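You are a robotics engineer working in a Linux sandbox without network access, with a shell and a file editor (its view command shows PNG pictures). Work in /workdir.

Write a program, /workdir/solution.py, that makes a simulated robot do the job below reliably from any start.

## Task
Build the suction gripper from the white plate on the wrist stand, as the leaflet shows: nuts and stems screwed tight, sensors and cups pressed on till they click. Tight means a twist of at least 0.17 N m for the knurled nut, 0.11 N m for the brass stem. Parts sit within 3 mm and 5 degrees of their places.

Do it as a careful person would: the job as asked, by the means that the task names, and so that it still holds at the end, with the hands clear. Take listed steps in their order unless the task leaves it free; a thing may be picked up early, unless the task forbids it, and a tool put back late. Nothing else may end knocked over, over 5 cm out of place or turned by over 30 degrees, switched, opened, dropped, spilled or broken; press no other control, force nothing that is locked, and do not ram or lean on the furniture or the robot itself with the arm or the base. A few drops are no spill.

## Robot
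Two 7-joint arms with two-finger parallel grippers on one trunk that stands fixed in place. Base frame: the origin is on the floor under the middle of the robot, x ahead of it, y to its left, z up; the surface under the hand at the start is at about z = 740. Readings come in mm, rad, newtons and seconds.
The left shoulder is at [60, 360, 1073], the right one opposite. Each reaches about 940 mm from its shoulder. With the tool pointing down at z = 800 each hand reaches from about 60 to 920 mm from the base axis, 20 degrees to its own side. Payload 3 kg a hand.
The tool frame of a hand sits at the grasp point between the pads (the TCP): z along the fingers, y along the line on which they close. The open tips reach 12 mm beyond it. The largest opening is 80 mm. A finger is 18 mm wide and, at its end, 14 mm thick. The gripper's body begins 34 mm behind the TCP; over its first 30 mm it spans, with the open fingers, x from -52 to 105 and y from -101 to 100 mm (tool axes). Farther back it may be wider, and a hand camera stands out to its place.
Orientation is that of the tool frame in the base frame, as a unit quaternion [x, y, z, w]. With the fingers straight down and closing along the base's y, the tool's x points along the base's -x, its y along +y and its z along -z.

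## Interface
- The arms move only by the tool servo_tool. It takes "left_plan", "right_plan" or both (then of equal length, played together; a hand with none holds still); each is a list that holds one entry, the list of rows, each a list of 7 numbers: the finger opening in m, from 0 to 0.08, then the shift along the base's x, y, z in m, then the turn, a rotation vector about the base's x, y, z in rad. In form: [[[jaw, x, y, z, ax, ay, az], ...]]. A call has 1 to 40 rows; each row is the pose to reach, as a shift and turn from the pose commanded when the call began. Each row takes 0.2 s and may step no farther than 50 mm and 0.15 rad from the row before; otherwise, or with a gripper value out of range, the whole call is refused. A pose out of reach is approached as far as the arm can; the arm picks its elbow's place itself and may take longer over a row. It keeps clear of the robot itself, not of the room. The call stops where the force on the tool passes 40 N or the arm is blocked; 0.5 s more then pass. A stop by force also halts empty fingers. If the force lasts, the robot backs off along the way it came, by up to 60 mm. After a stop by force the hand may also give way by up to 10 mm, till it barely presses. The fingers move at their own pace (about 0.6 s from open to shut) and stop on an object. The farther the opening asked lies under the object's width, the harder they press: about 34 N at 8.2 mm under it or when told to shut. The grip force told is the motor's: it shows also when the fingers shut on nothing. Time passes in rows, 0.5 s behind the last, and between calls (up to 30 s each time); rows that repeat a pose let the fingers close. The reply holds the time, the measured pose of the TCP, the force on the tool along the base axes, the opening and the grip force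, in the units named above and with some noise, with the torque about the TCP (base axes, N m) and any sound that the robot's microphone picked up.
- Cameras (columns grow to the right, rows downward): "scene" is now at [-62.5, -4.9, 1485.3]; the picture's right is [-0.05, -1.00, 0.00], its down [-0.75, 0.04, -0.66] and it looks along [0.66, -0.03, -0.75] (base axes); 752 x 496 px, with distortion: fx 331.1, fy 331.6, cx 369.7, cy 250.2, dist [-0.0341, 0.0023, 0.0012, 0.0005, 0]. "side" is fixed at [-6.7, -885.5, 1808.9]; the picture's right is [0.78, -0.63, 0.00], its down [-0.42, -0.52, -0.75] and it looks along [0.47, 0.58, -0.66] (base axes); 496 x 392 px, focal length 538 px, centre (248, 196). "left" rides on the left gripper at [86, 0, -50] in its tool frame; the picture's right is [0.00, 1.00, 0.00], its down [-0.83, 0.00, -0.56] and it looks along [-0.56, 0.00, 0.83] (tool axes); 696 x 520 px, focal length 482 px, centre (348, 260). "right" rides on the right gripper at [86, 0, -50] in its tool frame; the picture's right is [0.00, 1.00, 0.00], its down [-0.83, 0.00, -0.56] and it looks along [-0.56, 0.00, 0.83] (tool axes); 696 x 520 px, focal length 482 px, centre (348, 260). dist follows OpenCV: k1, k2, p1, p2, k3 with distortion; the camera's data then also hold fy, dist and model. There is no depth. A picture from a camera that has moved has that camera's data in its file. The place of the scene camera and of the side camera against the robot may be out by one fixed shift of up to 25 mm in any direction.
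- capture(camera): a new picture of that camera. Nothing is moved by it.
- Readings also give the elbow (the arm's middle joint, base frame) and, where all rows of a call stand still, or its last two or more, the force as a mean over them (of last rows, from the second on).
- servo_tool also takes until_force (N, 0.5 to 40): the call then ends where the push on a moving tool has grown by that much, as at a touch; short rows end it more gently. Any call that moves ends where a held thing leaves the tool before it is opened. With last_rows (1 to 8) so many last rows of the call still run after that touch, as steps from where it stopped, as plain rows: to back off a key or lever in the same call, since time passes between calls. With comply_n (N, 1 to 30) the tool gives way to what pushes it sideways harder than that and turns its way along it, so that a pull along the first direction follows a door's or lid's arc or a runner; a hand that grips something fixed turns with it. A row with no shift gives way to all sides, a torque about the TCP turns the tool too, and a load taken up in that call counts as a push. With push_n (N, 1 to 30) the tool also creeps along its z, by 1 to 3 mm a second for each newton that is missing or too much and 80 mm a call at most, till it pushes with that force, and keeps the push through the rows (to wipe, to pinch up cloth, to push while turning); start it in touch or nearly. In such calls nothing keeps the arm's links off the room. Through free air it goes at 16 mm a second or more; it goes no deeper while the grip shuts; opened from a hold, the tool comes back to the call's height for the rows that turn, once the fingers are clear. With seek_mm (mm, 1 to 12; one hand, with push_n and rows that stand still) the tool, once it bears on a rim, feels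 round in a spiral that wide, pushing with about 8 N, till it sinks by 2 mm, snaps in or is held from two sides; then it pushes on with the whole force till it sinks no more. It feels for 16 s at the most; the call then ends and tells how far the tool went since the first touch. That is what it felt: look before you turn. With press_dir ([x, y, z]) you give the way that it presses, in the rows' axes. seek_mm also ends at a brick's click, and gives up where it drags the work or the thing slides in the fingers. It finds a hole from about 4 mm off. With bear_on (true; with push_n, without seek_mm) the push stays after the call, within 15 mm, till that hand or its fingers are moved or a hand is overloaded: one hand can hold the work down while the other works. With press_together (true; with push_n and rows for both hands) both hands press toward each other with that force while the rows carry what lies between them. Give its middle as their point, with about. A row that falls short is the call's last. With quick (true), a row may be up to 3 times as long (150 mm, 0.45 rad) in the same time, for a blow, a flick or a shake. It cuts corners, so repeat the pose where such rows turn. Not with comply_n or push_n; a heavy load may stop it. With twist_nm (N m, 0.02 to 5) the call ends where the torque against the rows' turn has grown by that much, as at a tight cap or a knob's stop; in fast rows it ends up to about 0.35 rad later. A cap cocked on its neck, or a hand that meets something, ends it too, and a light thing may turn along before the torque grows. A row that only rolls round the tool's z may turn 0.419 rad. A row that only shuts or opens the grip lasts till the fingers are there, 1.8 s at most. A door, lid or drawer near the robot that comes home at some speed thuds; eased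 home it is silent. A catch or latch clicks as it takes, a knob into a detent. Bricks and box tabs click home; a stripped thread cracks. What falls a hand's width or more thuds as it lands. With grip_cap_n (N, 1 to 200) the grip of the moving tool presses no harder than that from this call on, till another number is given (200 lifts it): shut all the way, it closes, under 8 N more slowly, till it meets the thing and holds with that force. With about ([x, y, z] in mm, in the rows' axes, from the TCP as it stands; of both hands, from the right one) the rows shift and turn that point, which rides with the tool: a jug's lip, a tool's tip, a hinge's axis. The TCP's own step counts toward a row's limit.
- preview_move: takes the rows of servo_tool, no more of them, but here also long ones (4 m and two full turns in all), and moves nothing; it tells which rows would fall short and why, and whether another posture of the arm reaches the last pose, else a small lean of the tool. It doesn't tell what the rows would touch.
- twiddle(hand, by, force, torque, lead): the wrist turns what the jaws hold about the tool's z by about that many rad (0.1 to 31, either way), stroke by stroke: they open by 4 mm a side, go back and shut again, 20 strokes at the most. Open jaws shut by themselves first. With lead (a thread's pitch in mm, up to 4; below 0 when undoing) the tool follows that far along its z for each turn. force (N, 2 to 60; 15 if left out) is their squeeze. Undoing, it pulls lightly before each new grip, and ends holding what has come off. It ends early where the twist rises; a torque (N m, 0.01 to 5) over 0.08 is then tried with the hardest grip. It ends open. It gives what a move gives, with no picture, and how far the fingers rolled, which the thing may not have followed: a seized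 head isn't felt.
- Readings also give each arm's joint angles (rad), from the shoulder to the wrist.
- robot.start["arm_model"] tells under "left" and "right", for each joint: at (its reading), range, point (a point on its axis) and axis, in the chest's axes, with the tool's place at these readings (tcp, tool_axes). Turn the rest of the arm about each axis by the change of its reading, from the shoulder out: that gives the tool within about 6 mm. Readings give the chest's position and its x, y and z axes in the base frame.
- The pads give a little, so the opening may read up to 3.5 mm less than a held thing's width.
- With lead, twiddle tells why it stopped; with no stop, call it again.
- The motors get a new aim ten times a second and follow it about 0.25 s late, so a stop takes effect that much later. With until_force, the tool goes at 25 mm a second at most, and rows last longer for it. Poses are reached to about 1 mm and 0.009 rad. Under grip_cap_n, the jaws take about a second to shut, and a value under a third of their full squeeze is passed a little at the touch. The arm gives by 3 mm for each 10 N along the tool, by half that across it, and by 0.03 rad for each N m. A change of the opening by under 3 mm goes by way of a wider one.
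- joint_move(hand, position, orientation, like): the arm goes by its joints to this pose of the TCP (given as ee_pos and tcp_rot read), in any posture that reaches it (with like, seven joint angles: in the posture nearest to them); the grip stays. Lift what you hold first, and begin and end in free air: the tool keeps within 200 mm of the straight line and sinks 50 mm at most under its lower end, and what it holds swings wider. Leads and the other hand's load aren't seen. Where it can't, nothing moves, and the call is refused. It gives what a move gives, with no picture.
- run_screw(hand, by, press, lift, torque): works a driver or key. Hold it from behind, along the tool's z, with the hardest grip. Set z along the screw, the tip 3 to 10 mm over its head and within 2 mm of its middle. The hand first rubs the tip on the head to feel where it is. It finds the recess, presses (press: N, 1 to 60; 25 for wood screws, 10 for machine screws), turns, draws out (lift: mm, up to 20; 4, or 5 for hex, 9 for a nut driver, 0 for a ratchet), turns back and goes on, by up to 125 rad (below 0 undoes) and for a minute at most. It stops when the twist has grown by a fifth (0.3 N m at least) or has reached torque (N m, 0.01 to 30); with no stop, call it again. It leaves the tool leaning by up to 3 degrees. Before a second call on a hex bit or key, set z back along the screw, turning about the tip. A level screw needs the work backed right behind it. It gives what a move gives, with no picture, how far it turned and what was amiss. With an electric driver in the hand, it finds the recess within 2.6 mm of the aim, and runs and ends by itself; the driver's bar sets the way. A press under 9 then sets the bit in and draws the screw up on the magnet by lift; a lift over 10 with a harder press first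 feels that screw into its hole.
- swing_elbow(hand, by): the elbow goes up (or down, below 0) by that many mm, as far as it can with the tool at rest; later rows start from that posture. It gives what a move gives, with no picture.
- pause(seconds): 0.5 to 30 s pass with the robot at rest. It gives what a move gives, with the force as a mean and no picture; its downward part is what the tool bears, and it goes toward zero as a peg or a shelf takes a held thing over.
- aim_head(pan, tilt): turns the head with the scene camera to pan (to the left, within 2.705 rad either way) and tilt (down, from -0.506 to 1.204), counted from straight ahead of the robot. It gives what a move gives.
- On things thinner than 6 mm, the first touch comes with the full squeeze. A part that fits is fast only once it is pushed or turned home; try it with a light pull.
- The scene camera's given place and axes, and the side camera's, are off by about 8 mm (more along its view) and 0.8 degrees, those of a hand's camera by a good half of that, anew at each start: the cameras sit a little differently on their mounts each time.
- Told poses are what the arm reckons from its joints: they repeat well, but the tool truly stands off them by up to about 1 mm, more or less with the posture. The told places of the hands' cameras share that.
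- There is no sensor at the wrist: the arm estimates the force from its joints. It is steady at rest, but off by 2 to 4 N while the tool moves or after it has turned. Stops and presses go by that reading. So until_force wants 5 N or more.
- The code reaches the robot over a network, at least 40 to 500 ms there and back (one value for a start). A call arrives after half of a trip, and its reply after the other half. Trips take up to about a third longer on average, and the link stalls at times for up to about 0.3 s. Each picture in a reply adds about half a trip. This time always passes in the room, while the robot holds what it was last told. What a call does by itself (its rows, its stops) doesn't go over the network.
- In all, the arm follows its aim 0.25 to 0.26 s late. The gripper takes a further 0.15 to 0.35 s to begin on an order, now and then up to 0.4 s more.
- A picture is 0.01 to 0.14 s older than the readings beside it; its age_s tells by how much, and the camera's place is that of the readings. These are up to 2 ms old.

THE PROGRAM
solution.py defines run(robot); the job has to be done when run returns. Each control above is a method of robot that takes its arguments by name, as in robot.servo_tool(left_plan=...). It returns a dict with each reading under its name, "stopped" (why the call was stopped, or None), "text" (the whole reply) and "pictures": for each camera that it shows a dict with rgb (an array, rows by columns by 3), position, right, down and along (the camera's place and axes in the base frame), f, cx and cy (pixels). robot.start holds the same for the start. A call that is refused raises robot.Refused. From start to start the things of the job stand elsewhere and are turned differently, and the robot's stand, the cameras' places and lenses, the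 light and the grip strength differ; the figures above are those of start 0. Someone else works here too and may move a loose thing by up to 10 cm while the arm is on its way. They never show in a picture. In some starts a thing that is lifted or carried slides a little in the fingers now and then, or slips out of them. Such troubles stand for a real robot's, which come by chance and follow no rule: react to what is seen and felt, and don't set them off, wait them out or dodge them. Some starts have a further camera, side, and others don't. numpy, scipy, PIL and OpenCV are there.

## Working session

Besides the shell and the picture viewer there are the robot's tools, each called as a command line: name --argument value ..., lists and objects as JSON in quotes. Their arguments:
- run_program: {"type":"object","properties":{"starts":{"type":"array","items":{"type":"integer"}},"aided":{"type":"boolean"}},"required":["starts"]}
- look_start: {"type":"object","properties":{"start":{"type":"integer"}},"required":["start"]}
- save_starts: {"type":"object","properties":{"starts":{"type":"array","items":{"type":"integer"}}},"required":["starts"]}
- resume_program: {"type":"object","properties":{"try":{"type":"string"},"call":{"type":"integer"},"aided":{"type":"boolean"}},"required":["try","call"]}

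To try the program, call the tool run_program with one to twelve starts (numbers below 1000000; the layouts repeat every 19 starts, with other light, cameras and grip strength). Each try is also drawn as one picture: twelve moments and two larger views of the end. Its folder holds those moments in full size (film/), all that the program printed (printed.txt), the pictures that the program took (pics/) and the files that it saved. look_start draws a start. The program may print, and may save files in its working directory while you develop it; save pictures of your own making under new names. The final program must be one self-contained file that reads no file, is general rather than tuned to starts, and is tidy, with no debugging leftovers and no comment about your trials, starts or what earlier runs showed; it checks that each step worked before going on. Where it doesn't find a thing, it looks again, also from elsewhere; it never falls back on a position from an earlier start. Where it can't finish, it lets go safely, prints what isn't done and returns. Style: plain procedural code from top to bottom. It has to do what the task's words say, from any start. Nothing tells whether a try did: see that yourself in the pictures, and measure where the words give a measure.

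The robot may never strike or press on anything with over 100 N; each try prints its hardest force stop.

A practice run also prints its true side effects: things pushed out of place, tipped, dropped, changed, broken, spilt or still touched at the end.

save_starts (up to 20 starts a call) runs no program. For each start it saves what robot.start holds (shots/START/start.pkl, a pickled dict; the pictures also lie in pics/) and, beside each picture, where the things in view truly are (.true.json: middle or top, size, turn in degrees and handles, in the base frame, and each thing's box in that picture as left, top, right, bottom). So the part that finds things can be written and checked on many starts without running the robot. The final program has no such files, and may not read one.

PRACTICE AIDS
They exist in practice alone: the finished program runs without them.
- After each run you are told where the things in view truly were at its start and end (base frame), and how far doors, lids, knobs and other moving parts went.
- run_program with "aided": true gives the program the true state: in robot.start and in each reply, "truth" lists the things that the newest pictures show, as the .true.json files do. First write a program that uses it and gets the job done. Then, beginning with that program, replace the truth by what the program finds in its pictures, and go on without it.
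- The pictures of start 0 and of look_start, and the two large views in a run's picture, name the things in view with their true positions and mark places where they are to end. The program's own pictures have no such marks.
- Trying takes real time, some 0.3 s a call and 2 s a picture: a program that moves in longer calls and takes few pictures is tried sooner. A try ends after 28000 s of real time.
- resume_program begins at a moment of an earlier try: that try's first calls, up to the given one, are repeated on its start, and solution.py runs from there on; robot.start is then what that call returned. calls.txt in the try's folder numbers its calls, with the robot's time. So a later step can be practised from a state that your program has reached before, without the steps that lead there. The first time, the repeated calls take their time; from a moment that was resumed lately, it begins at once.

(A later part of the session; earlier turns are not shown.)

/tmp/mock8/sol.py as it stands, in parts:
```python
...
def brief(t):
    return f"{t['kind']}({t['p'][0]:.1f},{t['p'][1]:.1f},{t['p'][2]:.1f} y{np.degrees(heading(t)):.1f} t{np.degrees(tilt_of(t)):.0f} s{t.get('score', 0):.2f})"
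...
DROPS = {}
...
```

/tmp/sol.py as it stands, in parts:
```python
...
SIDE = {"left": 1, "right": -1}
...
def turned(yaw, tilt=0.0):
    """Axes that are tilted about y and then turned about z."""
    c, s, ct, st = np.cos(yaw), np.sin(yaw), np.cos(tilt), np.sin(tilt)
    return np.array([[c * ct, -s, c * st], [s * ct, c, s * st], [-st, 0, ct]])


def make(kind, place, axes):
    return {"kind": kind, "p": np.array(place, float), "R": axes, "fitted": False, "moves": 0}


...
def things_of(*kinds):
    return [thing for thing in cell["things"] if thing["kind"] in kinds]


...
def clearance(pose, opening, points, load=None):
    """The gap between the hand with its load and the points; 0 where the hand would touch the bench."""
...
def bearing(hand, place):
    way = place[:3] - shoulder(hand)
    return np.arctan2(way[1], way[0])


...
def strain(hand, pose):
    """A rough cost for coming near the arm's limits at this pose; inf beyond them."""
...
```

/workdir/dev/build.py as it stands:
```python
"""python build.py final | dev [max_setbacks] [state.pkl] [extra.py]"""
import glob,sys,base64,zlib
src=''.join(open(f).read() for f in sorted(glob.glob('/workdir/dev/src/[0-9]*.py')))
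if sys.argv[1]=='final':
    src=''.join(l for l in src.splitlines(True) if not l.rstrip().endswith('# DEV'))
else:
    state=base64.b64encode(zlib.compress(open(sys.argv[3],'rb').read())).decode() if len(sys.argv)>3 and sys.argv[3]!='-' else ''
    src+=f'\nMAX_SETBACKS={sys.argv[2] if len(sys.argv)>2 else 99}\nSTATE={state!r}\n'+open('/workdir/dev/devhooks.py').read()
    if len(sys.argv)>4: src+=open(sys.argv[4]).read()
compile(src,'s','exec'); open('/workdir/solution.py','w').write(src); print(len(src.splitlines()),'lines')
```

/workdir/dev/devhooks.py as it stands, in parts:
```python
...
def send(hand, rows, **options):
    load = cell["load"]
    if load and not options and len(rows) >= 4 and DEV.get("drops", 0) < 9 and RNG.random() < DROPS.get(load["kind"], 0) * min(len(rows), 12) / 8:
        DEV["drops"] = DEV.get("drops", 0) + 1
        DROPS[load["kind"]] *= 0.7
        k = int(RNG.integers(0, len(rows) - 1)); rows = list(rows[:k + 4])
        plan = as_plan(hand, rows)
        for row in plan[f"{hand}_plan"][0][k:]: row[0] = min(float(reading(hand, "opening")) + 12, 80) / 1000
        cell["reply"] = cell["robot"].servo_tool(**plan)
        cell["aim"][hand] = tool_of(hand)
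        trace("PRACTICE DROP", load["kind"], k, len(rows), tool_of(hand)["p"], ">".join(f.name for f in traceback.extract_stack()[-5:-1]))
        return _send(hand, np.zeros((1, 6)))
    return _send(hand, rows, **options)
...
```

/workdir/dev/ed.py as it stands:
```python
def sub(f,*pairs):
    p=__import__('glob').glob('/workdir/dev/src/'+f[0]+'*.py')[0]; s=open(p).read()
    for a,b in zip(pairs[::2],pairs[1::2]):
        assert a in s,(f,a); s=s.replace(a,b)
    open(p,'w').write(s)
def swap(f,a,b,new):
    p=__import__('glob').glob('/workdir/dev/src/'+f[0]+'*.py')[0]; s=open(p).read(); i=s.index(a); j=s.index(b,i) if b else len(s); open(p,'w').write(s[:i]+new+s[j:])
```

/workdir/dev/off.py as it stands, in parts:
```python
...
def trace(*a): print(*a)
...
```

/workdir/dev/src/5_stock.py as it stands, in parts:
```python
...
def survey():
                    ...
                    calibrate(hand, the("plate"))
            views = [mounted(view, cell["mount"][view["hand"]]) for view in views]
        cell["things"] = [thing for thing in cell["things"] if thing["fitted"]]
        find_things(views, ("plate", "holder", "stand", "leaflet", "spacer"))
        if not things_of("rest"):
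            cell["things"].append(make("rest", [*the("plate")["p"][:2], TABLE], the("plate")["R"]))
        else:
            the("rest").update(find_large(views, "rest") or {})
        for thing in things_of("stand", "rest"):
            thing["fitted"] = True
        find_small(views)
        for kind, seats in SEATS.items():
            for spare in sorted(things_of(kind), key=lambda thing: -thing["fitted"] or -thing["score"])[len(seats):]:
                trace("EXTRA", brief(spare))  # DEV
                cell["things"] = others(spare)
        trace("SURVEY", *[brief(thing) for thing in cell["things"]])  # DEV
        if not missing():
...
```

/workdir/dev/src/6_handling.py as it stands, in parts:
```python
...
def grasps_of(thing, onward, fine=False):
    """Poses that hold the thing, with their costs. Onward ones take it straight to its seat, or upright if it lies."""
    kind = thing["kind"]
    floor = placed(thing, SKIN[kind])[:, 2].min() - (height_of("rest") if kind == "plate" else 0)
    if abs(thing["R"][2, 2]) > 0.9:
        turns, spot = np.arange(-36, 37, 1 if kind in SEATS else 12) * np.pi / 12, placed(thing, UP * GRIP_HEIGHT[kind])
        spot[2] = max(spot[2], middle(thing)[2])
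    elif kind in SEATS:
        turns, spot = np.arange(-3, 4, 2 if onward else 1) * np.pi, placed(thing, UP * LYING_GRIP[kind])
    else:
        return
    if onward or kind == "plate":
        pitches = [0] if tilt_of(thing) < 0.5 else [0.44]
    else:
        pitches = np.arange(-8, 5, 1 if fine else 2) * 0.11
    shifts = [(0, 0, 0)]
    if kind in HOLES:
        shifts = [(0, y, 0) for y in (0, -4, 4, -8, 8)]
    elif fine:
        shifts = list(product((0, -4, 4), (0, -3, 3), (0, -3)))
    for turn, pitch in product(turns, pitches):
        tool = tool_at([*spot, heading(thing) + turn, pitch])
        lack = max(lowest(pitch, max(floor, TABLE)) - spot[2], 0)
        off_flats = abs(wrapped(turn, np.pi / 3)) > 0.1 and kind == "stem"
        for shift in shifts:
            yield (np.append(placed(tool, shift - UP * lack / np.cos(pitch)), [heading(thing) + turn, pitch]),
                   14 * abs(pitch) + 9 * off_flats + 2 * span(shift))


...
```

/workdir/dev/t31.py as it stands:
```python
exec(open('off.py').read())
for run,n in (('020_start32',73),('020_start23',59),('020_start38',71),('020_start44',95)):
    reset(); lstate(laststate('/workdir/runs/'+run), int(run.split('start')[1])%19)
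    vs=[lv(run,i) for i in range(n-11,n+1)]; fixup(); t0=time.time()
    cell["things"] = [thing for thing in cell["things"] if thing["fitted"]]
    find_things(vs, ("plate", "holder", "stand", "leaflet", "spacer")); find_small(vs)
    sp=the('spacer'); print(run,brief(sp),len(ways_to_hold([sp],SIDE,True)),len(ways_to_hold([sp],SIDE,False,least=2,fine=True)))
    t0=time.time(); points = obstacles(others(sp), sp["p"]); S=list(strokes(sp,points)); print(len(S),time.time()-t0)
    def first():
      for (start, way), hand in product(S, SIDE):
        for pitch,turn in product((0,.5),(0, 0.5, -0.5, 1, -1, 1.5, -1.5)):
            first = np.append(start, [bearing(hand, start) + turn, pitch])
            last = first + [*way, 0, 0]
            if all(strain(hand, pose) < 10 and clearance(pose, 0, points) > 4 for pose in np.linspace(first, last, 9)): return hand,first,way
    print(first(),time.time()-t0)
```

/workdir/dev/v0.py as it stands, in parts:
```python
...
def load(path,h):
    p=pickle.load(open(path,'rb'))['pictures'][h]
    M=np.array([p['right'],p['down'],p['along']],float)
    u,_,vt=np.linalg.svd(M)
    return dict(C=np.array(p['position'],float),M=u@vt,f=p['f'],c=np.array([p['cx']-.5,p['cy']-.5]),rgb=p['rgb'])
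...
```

```bash
cd /workdir/dev; cat > /tmp/e.py <<'EOF'
from ed import *
sub('6', '''        shifts = [(0, y, 0) for y in (0, -4, 4, -8, 8)]
''', '''        shifts = list(product([0], (0, -4, 4, -8, 8), (0, -6) if fine and kind == "spacer" else [0]))
''')
EOF
PYTHONPATH=. python /tmp/e.py; cat >> t31.py <<'EOF'
    if '38' in run:
      print([brief(t) for t in things_of('leaflet','stand')])
      for (start, way), hand in product(S, SIDE):
        print(start,way,hand,[(round(strain(hand,f),1),round(min(clearance(p,0,points) for p in np.linspace(f,f+[*way,0,0],9)),1)) for f in [np.append(start, [bearing(hand, start) + turn, pitch]) for pitch,turn in product((0,.5),(0,-.5,.5))]])
EOF
python t31.py | grep -v lies | sed 's/np.float64//g'
```

```text
020_start32 spacer(723.2,-151.8,746.3 y17.5 t12 s0.81) 0 9
138 1.5917186737060547
('right', array([ 723.86, -153.58,  781.05,    0.8 ,    0.  ]), array([-35.36, -35.36,  -0.  ])) 1.6109576225280762
020_start23 spacer(529.9,30.5,757.6 y74.4 t4 s0.73) 0 180
12 0.505488395690918
('left', array([530.6 ,  30.33, 789.29,  -0.61,   0.  ]), array([55.  , 95.26, -0.  ])) 0.5202739238739014
020_start38 spacer(800.2,-88.9,763.1 y101.8 t89 s0.63) 0 0
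2 0.00066375732421875
None 0.03958940505981445
['stand(661.0,-100.3,740.0 y90.1 t0 s0.91)', 'leaflet(931.7,-182.6,740.0 y107.5 t0 s0.64)']
[778.56 -96.52 791.55] [42.42 15.    0.  ] left [(inf, (0.0)), (inf, (0.0)), (inf, (0.0)), ((11.1), (0.0)), ((11.9), (0.0)), ((11.9), (0.0))]
[778.56 -96.52 791.55] [42.42 15.    0.  ] right [((6.9), (0.0)), ((6.9), (0.0)), ((6.9), (0.0)), ((2.8), (0.0)), ((2.2), (0.0)), ((2.2), (0.0))]
[838.88 -75.18 791.55] [-42.42 -15.    -0.  ] left [(inf, (0.0)), (inf, (0.0)), (inf, (0.0)), (inf, (0.0)), (inf, (0.0)), (inf, (0.0))]
[838.88 -75.18 791.55] [-42.42 -15.    -0.  ] right [(inf, (0.0)), (inf, (0.0)), (inf, (0.0)), ((7.5), (0.0)), ((8.3), (0.0)), ((8.3), (0.0))]
020_start44 spacer(619.6,-77.9,740.5 y83.6 t0 s0.80) 0 0
108 1.0507657527923584
('left', array([619.55, -77.93, 770.54,  -1.16,   0.  ]), array([30.,  0., -0.])) 1.0679800510406494
```

```bash
cd /workdir/dev; cat > t32.py <<'EOF'
exec(open('off.py').read())
import re
T={}
for d in sorted(glob.glob('/workdir/runs/0[12]*_start*')):
    s=int(d.split('start')[1])
    if not os.path.exists(d+'/trace.txt') or int(d.split('/')[-1][:3])<15: continue
    if s%19 not in T:
        for f in sorted(glob.glob(d+'/v0[01]*.pkl')):
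            for t in pickle.load(open(f,'rb'))['truth'] or []:
                if t['name']=='leaflet': T[s%19]=t
    if s%19 not in T: continue
    t=T[s%19]; fr=make('l',t['centre'],turned(np.radians(t['yaw'])))
    E=[]
    for m in re.findall(r'SURVEY.*leaflet\(([-\d.]+),([-\d.]+),[-\d.]+ y([-\d.]+)',open(d+'/trace.txt').read()):
        x,y,a=map(float,m); e=([x,y,0]-fr['p'])@fr['R']; E.append((round(e[0]),round(e[1]),round((a-t['yaw']+90)%180-90)))
    print(d[-11:],*E[:8])
EOF
python t32.py
```

```text
015_start20 (-1, 3, 0)
015_start26 (0, 4, 0)
015_start27 (2, 4, 0) (2, 3, -1) (2, 3, -1) (2, 4, -1) (2, 3, -1) (2, 3, -1) (2, 4, 0) (2, 3, 0)
015_start28 (1, 4, 0) (1, 4, 0) (1, 4, 0) (1, 4, 0) (1, 4, 0) (1, 4, -1) (1, 3, 0) (1, 4, 0)
016_start21 (2, 2, 0) (1, 2, 0)
016_start22 (0, 4, 0)
016_start23 (0, 4, -1) (0, 4, -1) (0, 4, -1) (0, 4, -1) (0, 4, -1) (-1, 4, -1) (0, 4, -1) (0, 4, -1)
016_start24 (-1, 3, 0)
016_start25 (1, 3, 0)
016_start29 (1, 3, 0)
016_start30 (0, 2, 0)
016_start46 (1, 3, 0)
017_start31 (0, 2, 0) (0, 3, 0) (1, 2, 0) (0, 2, 0) (0, 2, 0) (0, 2, 0) (0, 2, 0) (1, 2, 0)
017_start32 (0, 3, 0) (-1, 3, 0) (-1, 2, 0) (-1, 3, 0) (-1, 2, 0) (-1, 2, 0)
017_start33 (0, 1, 1) (0, 1, 1) (0, 1, 1) (0, 1, 1) (0, 1, 1) (0, 1, 1) (0, 1, 1) (0, 1, 1)
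017_start34 (0, 4, 0) (1, 4, 0) (0, 4, 0) (-19, 4, 0) (-19, 5, 0) (-19, 5, 0) (-15, 5, 0)
017_start35 (-1, 3, -1) (-1, 3, 0) (-1, 3, -1) (-1, 3, -1) (-1, 3, 0) (-1, 3, -1)
017_start36 (1, 2, 0) (1, 2, 0) (0, 2, 0) (-2, -360, 6) (1, 2, 0) (0, 2, 0) (1, 2, 0) (1, 2, 0)
017_start37 (1, 1, 0) (1, 1, 0) (1, 1, 0) (1, 1, 0) (1, 1, 0) (1, 1, 0) (1, 1, 0)
017_start42 (-1, 2, 0) (-2, 2, 0) (-2, 2, 0) (-2, 2, 0) (-2, 2, 0) (-2, 2, 0) (-2, 2, 0) (-2, 2, 0)
018_start23 (0, 3, -1) (0, 3, -1) (0, 3, -1) (0, 3, -1) (1, 3, -1) (1, 3, -1)
018_start32 (-1, 2, 0) (-1, 2, 0) (-1, 2, 0) (-1, 2, 0)
018_start36 (1, 2, 0) (1, 2, 0) (1, 2, 0) (1, 2, 0) (1, 2, 0)
018_start38 (1, 3, 0) (2, 3, 0) (2, 3, 0) (2, 3, 0) (2, 3, 0)
018_start39 (0, 3, -1) (1, 3, -1) (1, 3, -1) (0, 3, -1) (1, 3, 0) (0, 3, -1) (1, 3, 0) (0, 3, -1)
018_start41 (0, 3, 0) (0, 3, 0) (0, 3, 0) (0, 3, 0)
018_start43 (1, 1, 0) (2, 1, 0) (2, 1, 0) (1, 2, 0)
018_start44 (0, 5, 0) (0, 4, 0) (-1, 4, -1) (0, 4, -1) (0, 4, -1) (0, 4, -1) (0, 4, -1) (0, 4, -1)
019_start39 (0, 3, 0)
019_start43 (1, 2, 0)
020_start23 (1, 4, -1) (0, 4, -1) (0, 4, -1) (0, 4, -1) (1, 3, -1) (0, 4, -1) (1, 4, -1) (1, 3, 0)
020_start32 (-1, 3, 0) (-1, 3, 0) (-1, 2, 0) (-1, 3, 0) (-1, 3, 0)
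020_start36 (0, 3, 0) (0, 2, 0) (0, 2, 0) (0, 2, 0) (0, 2, 0) (0, 2, 0)
020_start38 (2, 3, 0) (2, 3, 0) (39, -8, 6) (2, 3, 0) (2, 3, 0)
020_start39 (0, 3, 0) (0, 3, 0) (1, 3, 0) (0, 3, 0) (0, 3, 0) (0, 2, 0) (1, 3, 0) (1, 3, 0)
020_start41 (0, 4, 0) (0, 3, 0) (0, 3, 0) (0, 3, 0) (0, 3, 0) (0, 3, 0) (1, 3, 0) (0, 3, 0)
020_start43 (1, 2, 0) (2, 2, 0) (2, 2, 0) (2, 2, 0) (2, 2, 0) (1, 2, 0) (1, 2, 0) (2, 2, 0)
020_start44 (-1, 4, 0) (0, 4, 0) (-1, 4, 0) (0, 4, -1) (-1, 4, 0) (-1, 4, 0)
021_start38 (2, 3, 0)
021_start39 (0, 3, 0)
022_start38 (2, 2, 0)
022_start39 (1, 3, 0)
```

```bash
cd /workdir/dev; cat > /tmp/e.py <<'EOF'
from ed import *
sub('5', '''things_of("stand", "rest"):''', '''things_of("stand", "leaflet", "rest"):''')
EOF
PYTHONPATH=. python /tmp/e.py; sed -i 's/if thing\["fitted"\]\]/if thing["fitted"] or thing["kind"]=="leaflet"]/' t31.py; python t31.py | grep -v lies | sed 's/np.float64//g' | sed -n 7,14p
cat > x_plate.py <<'EOF'
_dev_step = dev_step
def dev_step(steps):
    _dev_step(steps)
    if steps[0][0] == "plate": raise RuntimeError("dev stop")
_bring_over = bring_over
LEFT = {"spacer": 5, "plate": 0}
def bring_over(hand, pose, seat):
    kind = seat["kind"]
    if LEFT.get(kind):
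        LEFT[kind] -= 1; DROPS[kind] = 9
    try: _bring_over(hand, pose, seat)
    finally: DROPS[kind] = 0
EOF
python build.py dev 14 - x_plate.py
```

```text
020_start38 spacer(800.2,-88.9,763.1 y101.8 t89 s0.63) 0 0
2 0.0004982948303222656
None 0.04868936538696289
['stand(661.0,-100.3,740.0 y90.1 t0 s0.91)', 'leaflet(935.3,-144.5,740.0 y100.7 t0 s0.80)']
[778.56 -96.52 791.55] [42.42 15.    0.  ] left [(inf, (0.0)), (inf, (0.0)), (inf, (0.0)), ((11.1), (0.0)), ((11.9), (0.0)), ((11.9), (0.0))]
[778.56 -96.52 791.55] [42.42 15.    0.  ] right [((6.9), (0.0)), ((6.9), (0.0)), ((6.9), (0.0)), ((2.8), (0.0)), ((2.2), (0.0)), ((2.2), (0.0))]
[838.88 -75.18 791.55] [-42.42 -15.    -0.  ] left [(inf, (0.0)), (inf, (0.0)), (inf, (0.0)), (inf, (0.0)), (inf, (0.0)), (inf, (0.0))]
[838.88 -75.18 791.55] [-42.42 -15.    -0.  ] right [(inf, (0.0)), (inf, (0.0)), (inf, (0.0)), ((7.5), (0.0)), ((8.3), (0.0)), ((8.3), (0.0))]
1742 lines
```

```bash
cd /workdir/dev; sed -i 's/k = int(RNG.integers(0, len(rows) - 1))/k = int(RNG.integers(max(len(rows) - DEV.get("late", 99), 0), len(rows) - 1))/' devhooks.py; echo 'DEV["late"] = 7' >> x_plate.py; python build.py dev 14 - x_plate.py
```

```text
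1743 lines
```

run_program --starts '[20,21,22,24,26,29,34,37]' --aided true

```text
start 20: the program ran to its end; ended at 1077 s after 636 calls; force stops 0; side effects: none; picture: runs/023_start20/film.png
truly, at the start (base frame, mm): spacer block middle [547.0, -375.0, 749.0], turned 38.0 degrees; white tool plate middle [535.0, -11.0, 756.0], turned -92.0 degrees; knurled nut middle [538.0, 268.0, 747.0], turned -14.0 degrees; knurled nut middle [426.0, -14.0, 747.0], turned 38.0 degrees; brass stem middle [439.0, 214.0, 757.0], turned 124.0 degrees; brass stem middle [762.0, -86.0, 757.0], turned 149.0 degrees; brass stem middle [628.0, 70.0, 757.0], turned -129.0 degrees; brass stem middle [534.0, 228.0, 757.0], turned -172.0 degrees; part sensor middle [772.0, 207.0, 762.0], turned 68.0 degrees; part sensor middle [736.0, 87.0, 762.0], turned 129.0 degrees; suction cup middle [747.0, -305.0, 755.0], turned -69.0 degrees; suction cup middle [751.0, -159.0, 755.0], turned 49.0 degrees; suction cup middle [439.0, -266.0, 755.0], turned 171.0 degrees; suction cup middle [768.0, -432.0, 755.0], turned 79.0 degrees; stem holder middle [640.0, 255.0, 748.0], turned -90.0 degrees; plate rest middle [535.0, -11.0, 746.0], turned -92.0 degrees
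truly, at the end (base frame, mm): spacer block middle [762.0, -19.0, 749.0], turned -85.0 degrees; white tool plate middle [535.0, -11.0, 756.0], turned -92.0 degrees; knurled nut middle [538.0, 268.0, 747.0], turned -14.0 degrees; knurled nut middle [426.0, -14.0, 747.0], turned 38.0 degrees; brass stem middle [439.0, 214.0, 757.0], turned 124.0 degrees; brass stem middle [437.0, -180.0, 757.0], turned -36.0 degrees; brass stem middle [435.0, 69.0, 757.0], turned 130.0 degrees; brass stem middle [534.0, 228.0, 757.0], turned -172.0 degrees; part sensor middle [772.0, 207.0, 762.0], turned 68.0 degrees; part sensor middle [455.0, 144.0, 762.0], turned 130.0 degrees; suction cup middle [747.0, -305.0, 755.0], turned -69.0 degrees; suction cup middle [751.0, -159.0, 755.0], turned 49.0 degrees; suction cup middle [439.0, -266.0, 755.0], turned 171.0 degrees; suction cup middle [768.0, -432.0, 755.0], turned 79.0 degrees; plate rest middle [535.0, -11.0, 746.0], turned -92.0 degrees; leaflet middle [931.0, -18.0, 873.0], turned -81.0 degrees
Setback with the spacer: the stem has slipped out of the fingers
Setback with the spacer: the stem has slipped out of the fingers
Setback with the spacer: the spacer has slipped out of the fingers
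Setback with the spacer: the spacer has slipped out of the fingers
Setback with the spacer: the spacer has slipped out of the fingers
Setback with the spacer: no spacer can be picked up
Setback with the spacer: no spacer can be picked up
Setback with the spacer: no spacer can be picked up
time 1076.3 calls 636 pictures 195 setbacks 8

start 21: the program ran to its end; ended at 903 s after 539 calls; force stops 0; side effects: none; picture: runs/023_start21/film.png
truly, at the start (base frame, mm): spacer block middle [749.0, -255.0, 749.0], turned -171.0 degrees; white tool plate middle [541.0, -219.0, 756.0], turned -93.0 degrees; knurled nut middle [476.0, 172.0, 747.0], turned -9.0 degrees; knurled nut middle [686.0, 6.0, 747.0], turned -52.0 degrees; brass stem middle [783.0, -131.0, 757.0], turned 68.0 degrees; brass stem middle [414.0, -116.0, 757.0], turned -109.0 degrees; brass stem middle [519.0, 282.0, 757.0], turned 43.0 degrees; brass stem middle [550.0, 40.0, 757.0], turned -38.0 degrees; part sensor middle [796.0, 267.0, 762.0], turned -100.0 degrees; part sensor middle [737.0, 107.0, 762.0], turned 51.0 degrees; suction cup middle [668.0, -440.0, 755.0], turned -94.0 degrees; suction cup middle [736.0, -519.0, 755.0], turned 1.0 degrees; suction cup middle [630.0, -286.0, 755.0], turned 36.0 degrees; suction cup middle [583.0, -533.0, 755.0], turned -9.0 degrees; plate rest middle [541.0, -219.0, 746.0], turned -93.0 degrees; stem holder middle [640.0, 155.0, 748.0], turned -90.0 degrees
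truly, at the end (base frame, mm): spacer block middle [660.0, -150.0, 799.0], turned 90.0 degrees; white tool plate middle [539.0, -220.0, 756.0], turned -93.0 degrees; knurled nut middle [476.0, 172.0, 747.0], turned -9.0 degrees; knurled nut middle [526.0, 108.0, 747.0], turned -52.0 degrees; brass stem middle [473.0, 18.0, 757.0], turned 67.0 degrees; brass stem middle [414.0, -116.0, 757.0], turned -109.0 degrees; brass stem middle [519.0, 282.0, 757.0], turned 43.0 degrees; brass stem middle [550.0, 40.0, 757.0], turned -38.0 degrees; part sensor middle [796.0, 267.0, 762.0], turned -100.0 degrees; part sensor middle [737.0, 107.0, 762.0], turned 51.0 degrees; suction cup middle [668.0, -440.0, 755.0], turned -94.0 degrees; suction cup middle [736.0, -519.0, 755.0], turned 1.0 degrees; suction cup middle [489.0, -509.0, 755.0], turned -138.0 degrees; suction cup middle [583.0, -533.0, 755.0], turned -9.0 degrees; plate rest middle [541.0, -219.0, 746.0], turned -93.0 degrees; leaflet middle [938.0, -245.0, 873.0], turned -95.0 degrees
Setback with the spacer: the cup is no longer where it was
Setback with the spacer: the spacer has slipped out of the fingers
Setback with the spacer: the spacer has slipped out of the fingers
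Setback with the spacer: the spacer has slipped out of the fingers
Setback with the spacer: the spacer has slipped out of the fingers
Setback with the spacer: the spacer has slipped out of the fingers
time 902.7 calls 539 pictures 175 setbacks 6

start 22: the program ran to its end; ended at 1106 s after 699 calls; force stops 0; side effects: none; picture: runs/023_start22/film.png
truly, at the start (base frame, mm): spacer block middle [672.0, -232.0, 749.0], turned 38.0 degrees; white tool plate middle [539.0, 37.0, 756.0], turned -95.0 degrees; knurled nut middle [465.0, 311.0, 747.0], turned 112.0 degrees; knurled nut middle [668.0, 235.0, 747.0], turned 51.0 degrees; brass stem middle [483.0, 421.0, 757.0], turned -59.0 degrees; brass stem middle [632.0, 170.0, 757.0], turned -126.0 degrees; brass stem middle [827.0, 336.0, 757.0], turned 158.0 degrees; brass stem middle [545.0, 295.0, 757.0], turned 167.0 degrees; part sensor middle [747.0, 181.0, 762.0], turned 96.0 degrees; part sensor middle [497.0, 255.0, 762.0], turned -100.0 degrees; suction cup middle [773.0, 93.0, 755.0], turned -163.0 degrees; suction cup middle [425.0, -41.0, 755.0], turned -28.0 degrees; suction cup middle [803.0, -303.0, 755.0], turned 88.0 degrees; suction cup middle [728.0, -107.0, 755.0], turned 112.0 degrees; plate rest middle [539.0, 37.0, 746.0], turned -95.0 degrees; stem holder middle [640.0, 355.0, 748.0], turned -90.0 degrees
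truly, at the end (base frame, mm): spacer block middle [660.0, 50.0, 799.0], turned -90.0 degrees; white tool plate middle [538.0, 40.0, 756.0], turned -94.0 degrees; knurled nut middle [465.0, 311.0, 747.0], turned 112.0 degrees; knurled nut middle [454.0, 108.0, 747.0], turned 51.0 degrees; brass stem middle [483.0, 421.0, 757.0], turned -59.0 degrees; brass stem middle [436.0, 253.0, 757.0], turned -125.0 degrees; brass stem middle [827.0, 336.0, 757.0], turned 158.0 degrees; brass stem middle [545.0, 295.0, 757.0], turned 167.0 degrees; part sensor middle [453.0, 180.0, 762.0], turned 96.0 degrees; part sensor middle [497.0, 255.0, 762.0], turned -100.0 degrees; suction cup middle [435.0, -127.0, 755.0], turned -161.0 degrees; suction cup middle [425.0, -41.0, 755.0], turned -28.0 degrees; suction cup middle [803.0, -303.0, 755.0], turned 88.0 degrees; suction cup middle [508.0, -215.0, 755.0], turned 113.0 degrees; plate rest middle [538.0, 38.0, 746.0], turned -95.0 degrees; leaflet middle [930.0, -37.0, 873.0], turned -95.0 degrees
Setback with the spacer: the plate has slipped out of the fingers
Setback with the spacer: the spacer has slipped out of the fingers
Setback with the spacer: the spacer has slipped out of the fingers
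Setback with the spacer: the spacer has slipped out of the fingers
Setback with the spacer: the spacer has slipped out of the fingers
Setback with the spacer: the spacer has slipped out of the fingers
Setback with the spacer: the spacer has slipped out of the fingers
time 1105.2 calls 699 pictures 202 setbacks 7

start 24: the program ran to its end; ended at 903 s after 546 calls; force stops 0; side effects: none; picture: runs/023_start24/film.png
truly, at the start (base frame, mm): spacer block middle [496.0, -415.0, 749.0], turned 108.0 degrees; white tool plate middle [538.0, -89.0, 756.0], turned -95.0 degrees; knurled nut middle [620.0, 122.0, 747.0], turned 94.0 degrees; knurled nut middle [513.0, 292.0, 747.0], turned -140.0 degrees; brass stem middle [841.0, 268.0, 757.0], turned 105.0 degrees; brass stem middle [453.0, 79.0, 757.0], turned 152.0 degrees; brass stem middle [441.0, 283.0, 757.0], turned 148.0 degrees; brass stem middle [746.0, 225.0, 757.0], turned 119.0 degrees; part sensor middle [483.0, 207.0, 762.0], turned -89.0 degrees; part sensor middle [773.0, 43.0, 762.0], turned 80.0 degrees; suction cup middle [419.0, -152.0, 755.0], turned 59.0 degrees; suction cup middle [714.0, -156.0, 755.0], turned 126.0 degrees; suction cup middle [602.0, -322.0, 755.0], turned 12.0 degrees; suction cup middle [746.0, -6.0, 755.0], turned 17.0 degrees; stem holder middle [640.0, 255.0, 748.0], turned -90.0 degrees; plate rest middle [538.0, -89.0, 746.0], turned -95.0 degrees
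truly, at the end (base frame, mm): spacer block middle [588.0, -14.0, 760.0], turned -91.0 degrees; white tool plate middle [532.0, -88.0, 756.0], turned -95.0 degrees; knurled nut middle [526.0, 163.0, 747.0], turned 123.0 degrees; knurled nut middle [513.0, 292.0, 747.0], turned -140.0 degrees; brass stem middle [454.0, 144.0, 757.0], turned 99.0 degrees; brass stem middle [453.0, 79.0, 757.0], turned 152.0 degrees; brass stem middle [441.0, 283.0, 757.0], turned 148.0 degrees; brass stem middle [746.0, 225.0, 757.0], turned 119.0 degrees; part sensor middle [483.0, 207.0, 762.0], turned -89.0 degrees; part sensor middle [490.0, 108.0, 762.0], turned 79.0 degrees; suction cup middle [419.0, -152.0, 755.0], turned 59.0 degrees; suction cup middle [436.0, 17.0, 755.0], turned 125.0 degrees; suction cup middle [602.0, -322.0, 755.0], turned 12.0 degrees; suction cup middle [436.0, -234.0, 755.0], turned 17.0 degrees; plate rest middle [536.0, -89.0, 746.0], turned -95.0 degrees; leaflet middle [918.0, -72.0, 873.0], turned -88.0 degrees
Setback with the spacer: the spacer has slipped out of the fingers
Setback with the spacer: the spacer has slipped out of the fingers
Setback with the spacer: the spacer has slipped out of the fingers
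Setback with the spacer: the spacer has slipped out of the fingers
Setback with the spacer: no spacer can be picked up
Setback with the spacer: no spacer can be picked up
Setback with the spacer: no spacer can be picked up
time 902.5 calls 546 pictures 158 setbacks 7

start 26: the program ran to its end; ended at 977 s after 620 calls; force stops 1, the hardest at 40 N; side effects: none; picture: runs/023_start26/film.png
truly, at the start (base frame, mm): spacer block middle [653.0, -466.0, 749.0], turned -36.0 degrees; white tool plate middle [547.0, -161.0, 756.0], turned -89.0 degrees; knurled nut middle [650.0, 9.0, 747.0], turned -146.0 degrees; knurled nut middle [468.0, 71.0, 747.0], turned -10.0 degrees; brass stem middle [789.0, 113.0, 757.0], turned -156.0 degrees; brass stem middle [710.0, -32.0, 767.0], turned 90.0 degrees; brass stem middle [818.0, 18.0, 757.0], turned -90.0 degrees; brass stem middle [794.0, -157.0, 757.0], turned 107.0 degrees; part sensor middle [588.0, 257.0, 762.0], turned 147.0 degrees; part sensor middle [713.0, 47.0, 762.0], turned -39.0 degrees; suction cup middle [719.0, -345.0, 755.0], turned -102.0 degrees; suction cup middle [643.0, -308.0, 755.0], turned -86.0 degrees; suction cup middle [696.0, -235.0, 755.0], turned 106.0 degrees; suction cup middle [632.0, -212.0, 755.0], turned -153.0 degrees; stem holder middle [690.0, 205.0, 748.0], turned -90.0 degrees; plate rest middle [547.0, -161.0, 746.0], turned -89.0 degrees
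truly, at the end (base frame, mm): spacer block middle [710.0, -101.0, 799.0], turned 90.0 degrees; white tool plate middle [538.0, -162.0, 756.0], turned -94.0 degrees; knurled nut middle [566.0, 163.0, 747.0], turned -146.0 degrees; knurled nut middle [468.0, 71.0, 747.0], turned -10.0 degrees; brass stem middle [789.0, 113.0, 757.0], turned -156.0 degrees; brass stem middle [471.0, -18.0, 757.0], turned 119.0 degrees; brass stem middle [472.0, 126.0, 757.0], turned -60.0 degrees; brass stem middle [617.0, -1.0, 757.0], turned 107.0 degrees; part sensor middle [588.0, 257.0, 762.0], turned 147.0 degrees; part sensor middle [580.0, 89.0, 762.0], turned -39.0 degrees; suction cup middle [489.0, 198.0, 755.0], turned -105.0 degrees; suction cup middle [526.0, 269.0, 755.0], turned -86.0 degrees; suction cup middle [470.0, -307.0, 755.0], turned 104.0 degrees; suction cup middle [525.0, 107.0, 755.0], turned -153.0 degrees; plate rest middle [536.0, -162.0, 746.0], turned -95.0 degrees; leaflet middle [984.0, -153.0, 873.0], turned -87.0 degrees
Setback with the spacer: the spacer has slipped out of the fingers
Setback with the spacer: the spacer has slipped out of the fingers
Setback with the spacer: the spacer has slipped out of the fingers
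Setback with the spacer: the spacer has slipped out of the fingers
Setback with the spacer: the spacer has slipped out of the fingers
time 977.3 calls 620 pictures 171 setbacks 5

start 29: the program ran to its end; ended at 827 s after 509 calls; force stops 0; side effects: none; picture: runs/023_start29/film.png
truly, at the start (base frame, mm): spacer block middle [518.0, -420.0, 749.0], turned -17.0 degrees; white tool plate middle [607.0, -175.0, 756.0], turned -84.0 degrees; knurled nut middle [477.0, -42.0, 747.0], turned 175.0 degrees; knurled nut middle [737.0, 75.0, 747.0], turned -42.0 degrees; brass stem middle [567.0, 163.0, 757.0], turned 118.0 degrees; brass stem middle [793.0, 21.0, 757.0], turned 48.0 degrees; brass stem middle [785.0, 198.0, 757.0], turned 5.0 degrees; brass stem middle [853.0, 248.0, 757.0], turned -137.0 degrees; part sensor middle [722.0, 356.0, 762.0], turned -130.0 degrees; part sensor middle [800.0, 142.0, 762.0], turned -123.0 degrees; suction cup middle [714.0, -256.0, 755.0], turned -167.0 degrees; suction cup middle [608.0, -533.0, 755.0], turned 103.0 degrees; suction cup middle [828.0, -218.0, 755.0], turned 155.0 degrees; suction cup middle [814.0, -132.0, 755.0], turned -42.0 degrees; stem holder middle [690.0, 205.0, 748.0], turned -90.0 degrees; plate rest middle [607.0, -175.0, 746.0], turned -84.0 degrees
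truly, at the end (base frame, mm): spacer block middle [617.0, -110.0, 767.0], turned -75.0 degrees; white tool plate middle [591.0, -179.0, 756.0], turned -84.0 degrees; knurled nut middle [477.0, -42.0, 747.0], turned 175.0 degrees; knurled nut middle [508.0, 54.0, 747.0], turned -41.0 degrees; brass stem middle [567.0, 163.0, 757.0], turned 118.0 degrees; brass stem middle [490.0, 198.0, 757.0], turned 47.0 degrees; brass stem middle [785.0, 198.0, 757.0], turned 5.0 degrees; brass stem middle [508.0, 126.0, 757.0], turned -149.0 degrees; part sensor middle [722.0, 356.0, 762.0], turned -130.0 degrees; part sensor middle [800.0, 142.0, 762.0], turned -123.0 degrees; suction cup middle [581.0, 89.0, 755.0], turned -167.0 degrees; suction cup middle [608.0, -533.0, 755.0], turned 103.0 degrees; suction cup middle [490.0, -234.0, 755.0], turned 155.0 degrees; suction cup middle [562.0, 233.0, 755.0], turned -44.0 degrees; plate rest middle [607.0, -176.0, 746.0], turned -84.0 degrees; leaflet middle [989.0, -49.0, 873.0], turned -86.0 degrees
Setback with the spacer: the spacer has slipped out of the fingers
Setback with the spacer: the spacer has slipped out of the fingers
Setback with the spacer: the spacer has slipped out of the fingers
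Setback with the spacer: no spacer can be picked up
Setback with the spacer: no spacer can be picked up
Setback with the spacer: no spacer can be picked up
time 826.4 calls 509 pictures 142 setbacks 6

start 34: the program ran to its end; ended at 1171 s after 724 calls; force stops 0; side effects: none; picture: runs/023_start34/film.png
truly, at the start (base frame, mm): spacer block middle [749.0, -239.0, 749.0], turned 121.0 degrees; white tool plate middle [604.0, 13.0, 756.0], turned -94.0 degrees; knurled nut middle [793.0, 119.0, 747.0], turned 129.0 degrees; knurled nut middle [730.0, 160.0, 747.0], turned 174.0 degrees; brass stem middle [484.0, 125.0, 757.0], turned -159.0 degrees; brass stem middle [858.0, 432.0, 757.0], turned -139.0 degrees; brass stem middle [566.0, 310.0, 757.0], turned 106.0 degrees; brass stem middle [784.0, 57.0, 757.0], turned -83.0 degrees; part sensor middle [504.0, 47.0, 762.0], turned 107.0 degrees; part sensor middle [879.0, 356.0, 762.0], turned 142.0 degrees; suction cup middle [803.0, -114.0, 755.0], turned 21.0 degrees; suction cup middle [779.0, -442.0, 755.0], turned -147.0 degrees; suction cup middle [468.0, -77.0, 755.0], turned -31.0 degrees; suction cup middle [659.0, -225.0, 755.0], turned -8.0 degrees; stem holder middle [690.0, 305.0, 748.0], turned -90.0 degrees; plate rest middle [604.0, 13.0, 746.0], turned -94.0 degrees
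truly, at the end (base frame, mm): spacer block middle [709.0, -21.0, 838.0], turned 74.0 degrees; white tool plate middle [588.0, 14.0, 756.0], turned -94.0 degrees; knurled nut middle [473.0, -143.0, 747.0], turned 60.0 degrees; knurled nut middle [526.0, 198.0, 747.0], turned 174.0 degrees; brass stem middle [484.0, 125.0, 757.0], turned -159.0 degrees; brass stem middle [472.0, 0.0, 757.0], turned -106.0 degrees; brass stem middle [566.0, 310.0, 757.0], turned 106.0 degrees; brass stem middle [472.0, 234.0, 757.0], turned -82.0 degrees; part sensor middle [504.0, 47.0, 762.0], turned 107.0 degrees; part sensor middle [527.0, 91.0, 762.0], turned 113.0 degrees; suction cup middle [515.0, 268.0, 755.0], turned 71.0 degrees; suction cup middle [779.0, -442.0, 755.0], turned -147.0 degrees; suction cup middle [468.0, -77.0, 755.0], turned -31.0 degrees; suction cup middle [507.0, -197.0, 755.0], turned -33.0 degrees; plate rest middle [604.0, 13.0, 746.0], turned -94.0 degrees; leaflet middle [967.0, 116.0, 873.0], turned -84.0 degrees
Setback with the spacer: the spacer has slipped out of the fingers
Setback with the spacer: the spacer has slipped out of the fingers
Setback with the spacer: the cup is no longer where it was
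Setback with the spacer: the spacer has slipped out of the fingers
Setback with the spacer: the spacer has slipped out of the fingers
Setback with the spacer: no loose spacer is to be seen
Setback with the spacer: no loose spacer is to be seen
Setback with the spacer: no loose spacer is to be seen
time 1170.5 calls 724 pictures 219 setbacks 8

start 37: the program ran to its end; ended at 784 s after 459 calls; force stops 0; side effects: none; picture: runs/023_start37/film.png
truly, at the start (base frame, mm): spacer block middle [428.0, -280.0, 749.0], turned 108.0 degrees; white tool plate middle [520.0, -50.0, 756.0], turned -90.0 degrees; knurled nut middle [708.0, 76.0, 747.0], turned -54.0 degrees; knurled nut middle [585.0, 65.0, 747.0], turned 16.0 degrees; brass stem middle [482.0, 316.0, 757.0], turned 43.0 degrees; brass stem middle [669.0, 133.0, 757.0], turned 142.0 degrees; brass stem middle [533.0, 218.0, 757.0], turned -172.0 degrees; brass stem middle [596.0, -85.0, 757.0], turned -131.0 degrees; part sensor middle [447.0, 77.0, 762.0], turned -129.0 degrees; part sensor middle [850.0, 286.0, 762.0], turned 177.0 degrees; suction cup middle [639.0, -225.0, 755.0], turned -107.0 degrees; suction cup middle [713.0, -183.0, 755.0], turned -49.0 degrees; suction cup middle [631.0, -350.0, 755.0], turned 71.0 degrees; suction cup middle [492.0, -400.0, 755.0], turned -131.0 degrees; stem holder middle [640.0, 255.0, 748.0], turned -90.0 degrees; plate rest middle [520.0, -50.0, 746.0], turned -90.0 degrees
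truly, at the end (base frame, mm): spacer block middle [772.0, -6.0, 749.0], turned 92.0 degrees; white tool plate middle [518.0, -50.0, 756.0], turned -91.0 degrees; knurled nut middle [454.0, 198.0, 747.0], turned -62.0 degrees; knurled nut middle [437.0, -108.0, 747.0], turned 16.0 degrees; brass stem middle [482.0, 316.0, 757.0], turned 43.0 degrees; brass stem middle [436.0, 19.0, 757.0], turned 143.0 degrees; brass stem middle [533.0, 218.0, 757.0], turned -172.0 degrees; brass stem middle [418.0, -53.0, 757.0], turned 110.0 degrees; part sensor middle [447.0, 77.0, 762.0], turned -129.0 degrees; part sensor middle [508.0, 181.0, 762.0], turned -152.0 degrees; suction cup middle [436.0, -180.0, 755.0], turned -106.0 degrees; suction cup middle [437.0, 270.0, 755.0], turned -19.0 degrees; suction cup middle [631.0, -350.0, 755.0], turned 71.0 degrees; suction cup middle [492.0, -400.0, 755.0], turned -131.0 degrees; plate rest middle [518.0, -50.0, 746.0], turned -91.0 degrees; leaflet middle [920.0, 22.0, 873.0], turned -102.0 degrees
Setback with the spacer: the stem has slipped out of the fingers
Setback with the spacer: the spacer has slipped out of the fingers
Setback with the spacer: the spacer has slipped out of the fingers
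Setback with the spacer: no spacer can be picked up
Setback with the spacer: no spacer can be picked up
Setback with the spacer: no spacer can be picked up
time 784.1 calls 459 pictures 132 setbacks 6
```

```bash
cd /workdir/dev; ls; wc -l src/*; ls ../runs | tail -12
```

```text
allmock.sh
build.py
col.py
devhooks.py
ed.py
ev.sh
geo1.py
geo2.py
lib0.py
map.py
mock.py
off.py
show.py
slips.py
src
t1.py
t10.py
t11.py
t12.py
t13.py
t14.py
t15.py
t16.py
t17.py
t18.py
t19.py
t2.py
t20.py
t21.py
t22.py
t23.py
t24.py
t25.py
t26.py
t27.py
t28.py
t29.py
t3.py
t30.py
t31.py
t32.py
t4.py
t5.py
t6.py
t7.py
t8.py
t9.py
tr.sh
v0.py
x_drops.py
x_off.py
x_plate.py
x_tight.py
  166 src/1_head.py
  219 src/2_pictures.py
  200 src/3_finding.py
  246 src/4_motion.py
  118 src/5_stock.py
  437 src/6_handling.py
  261 src/7_fitting.py
 1647 total
021_start38
021_start39
022_start38
022_start39
023_start20
023_start21
023_start22
023_start24
023_start26
023_start29
023_start34
023_start37
```

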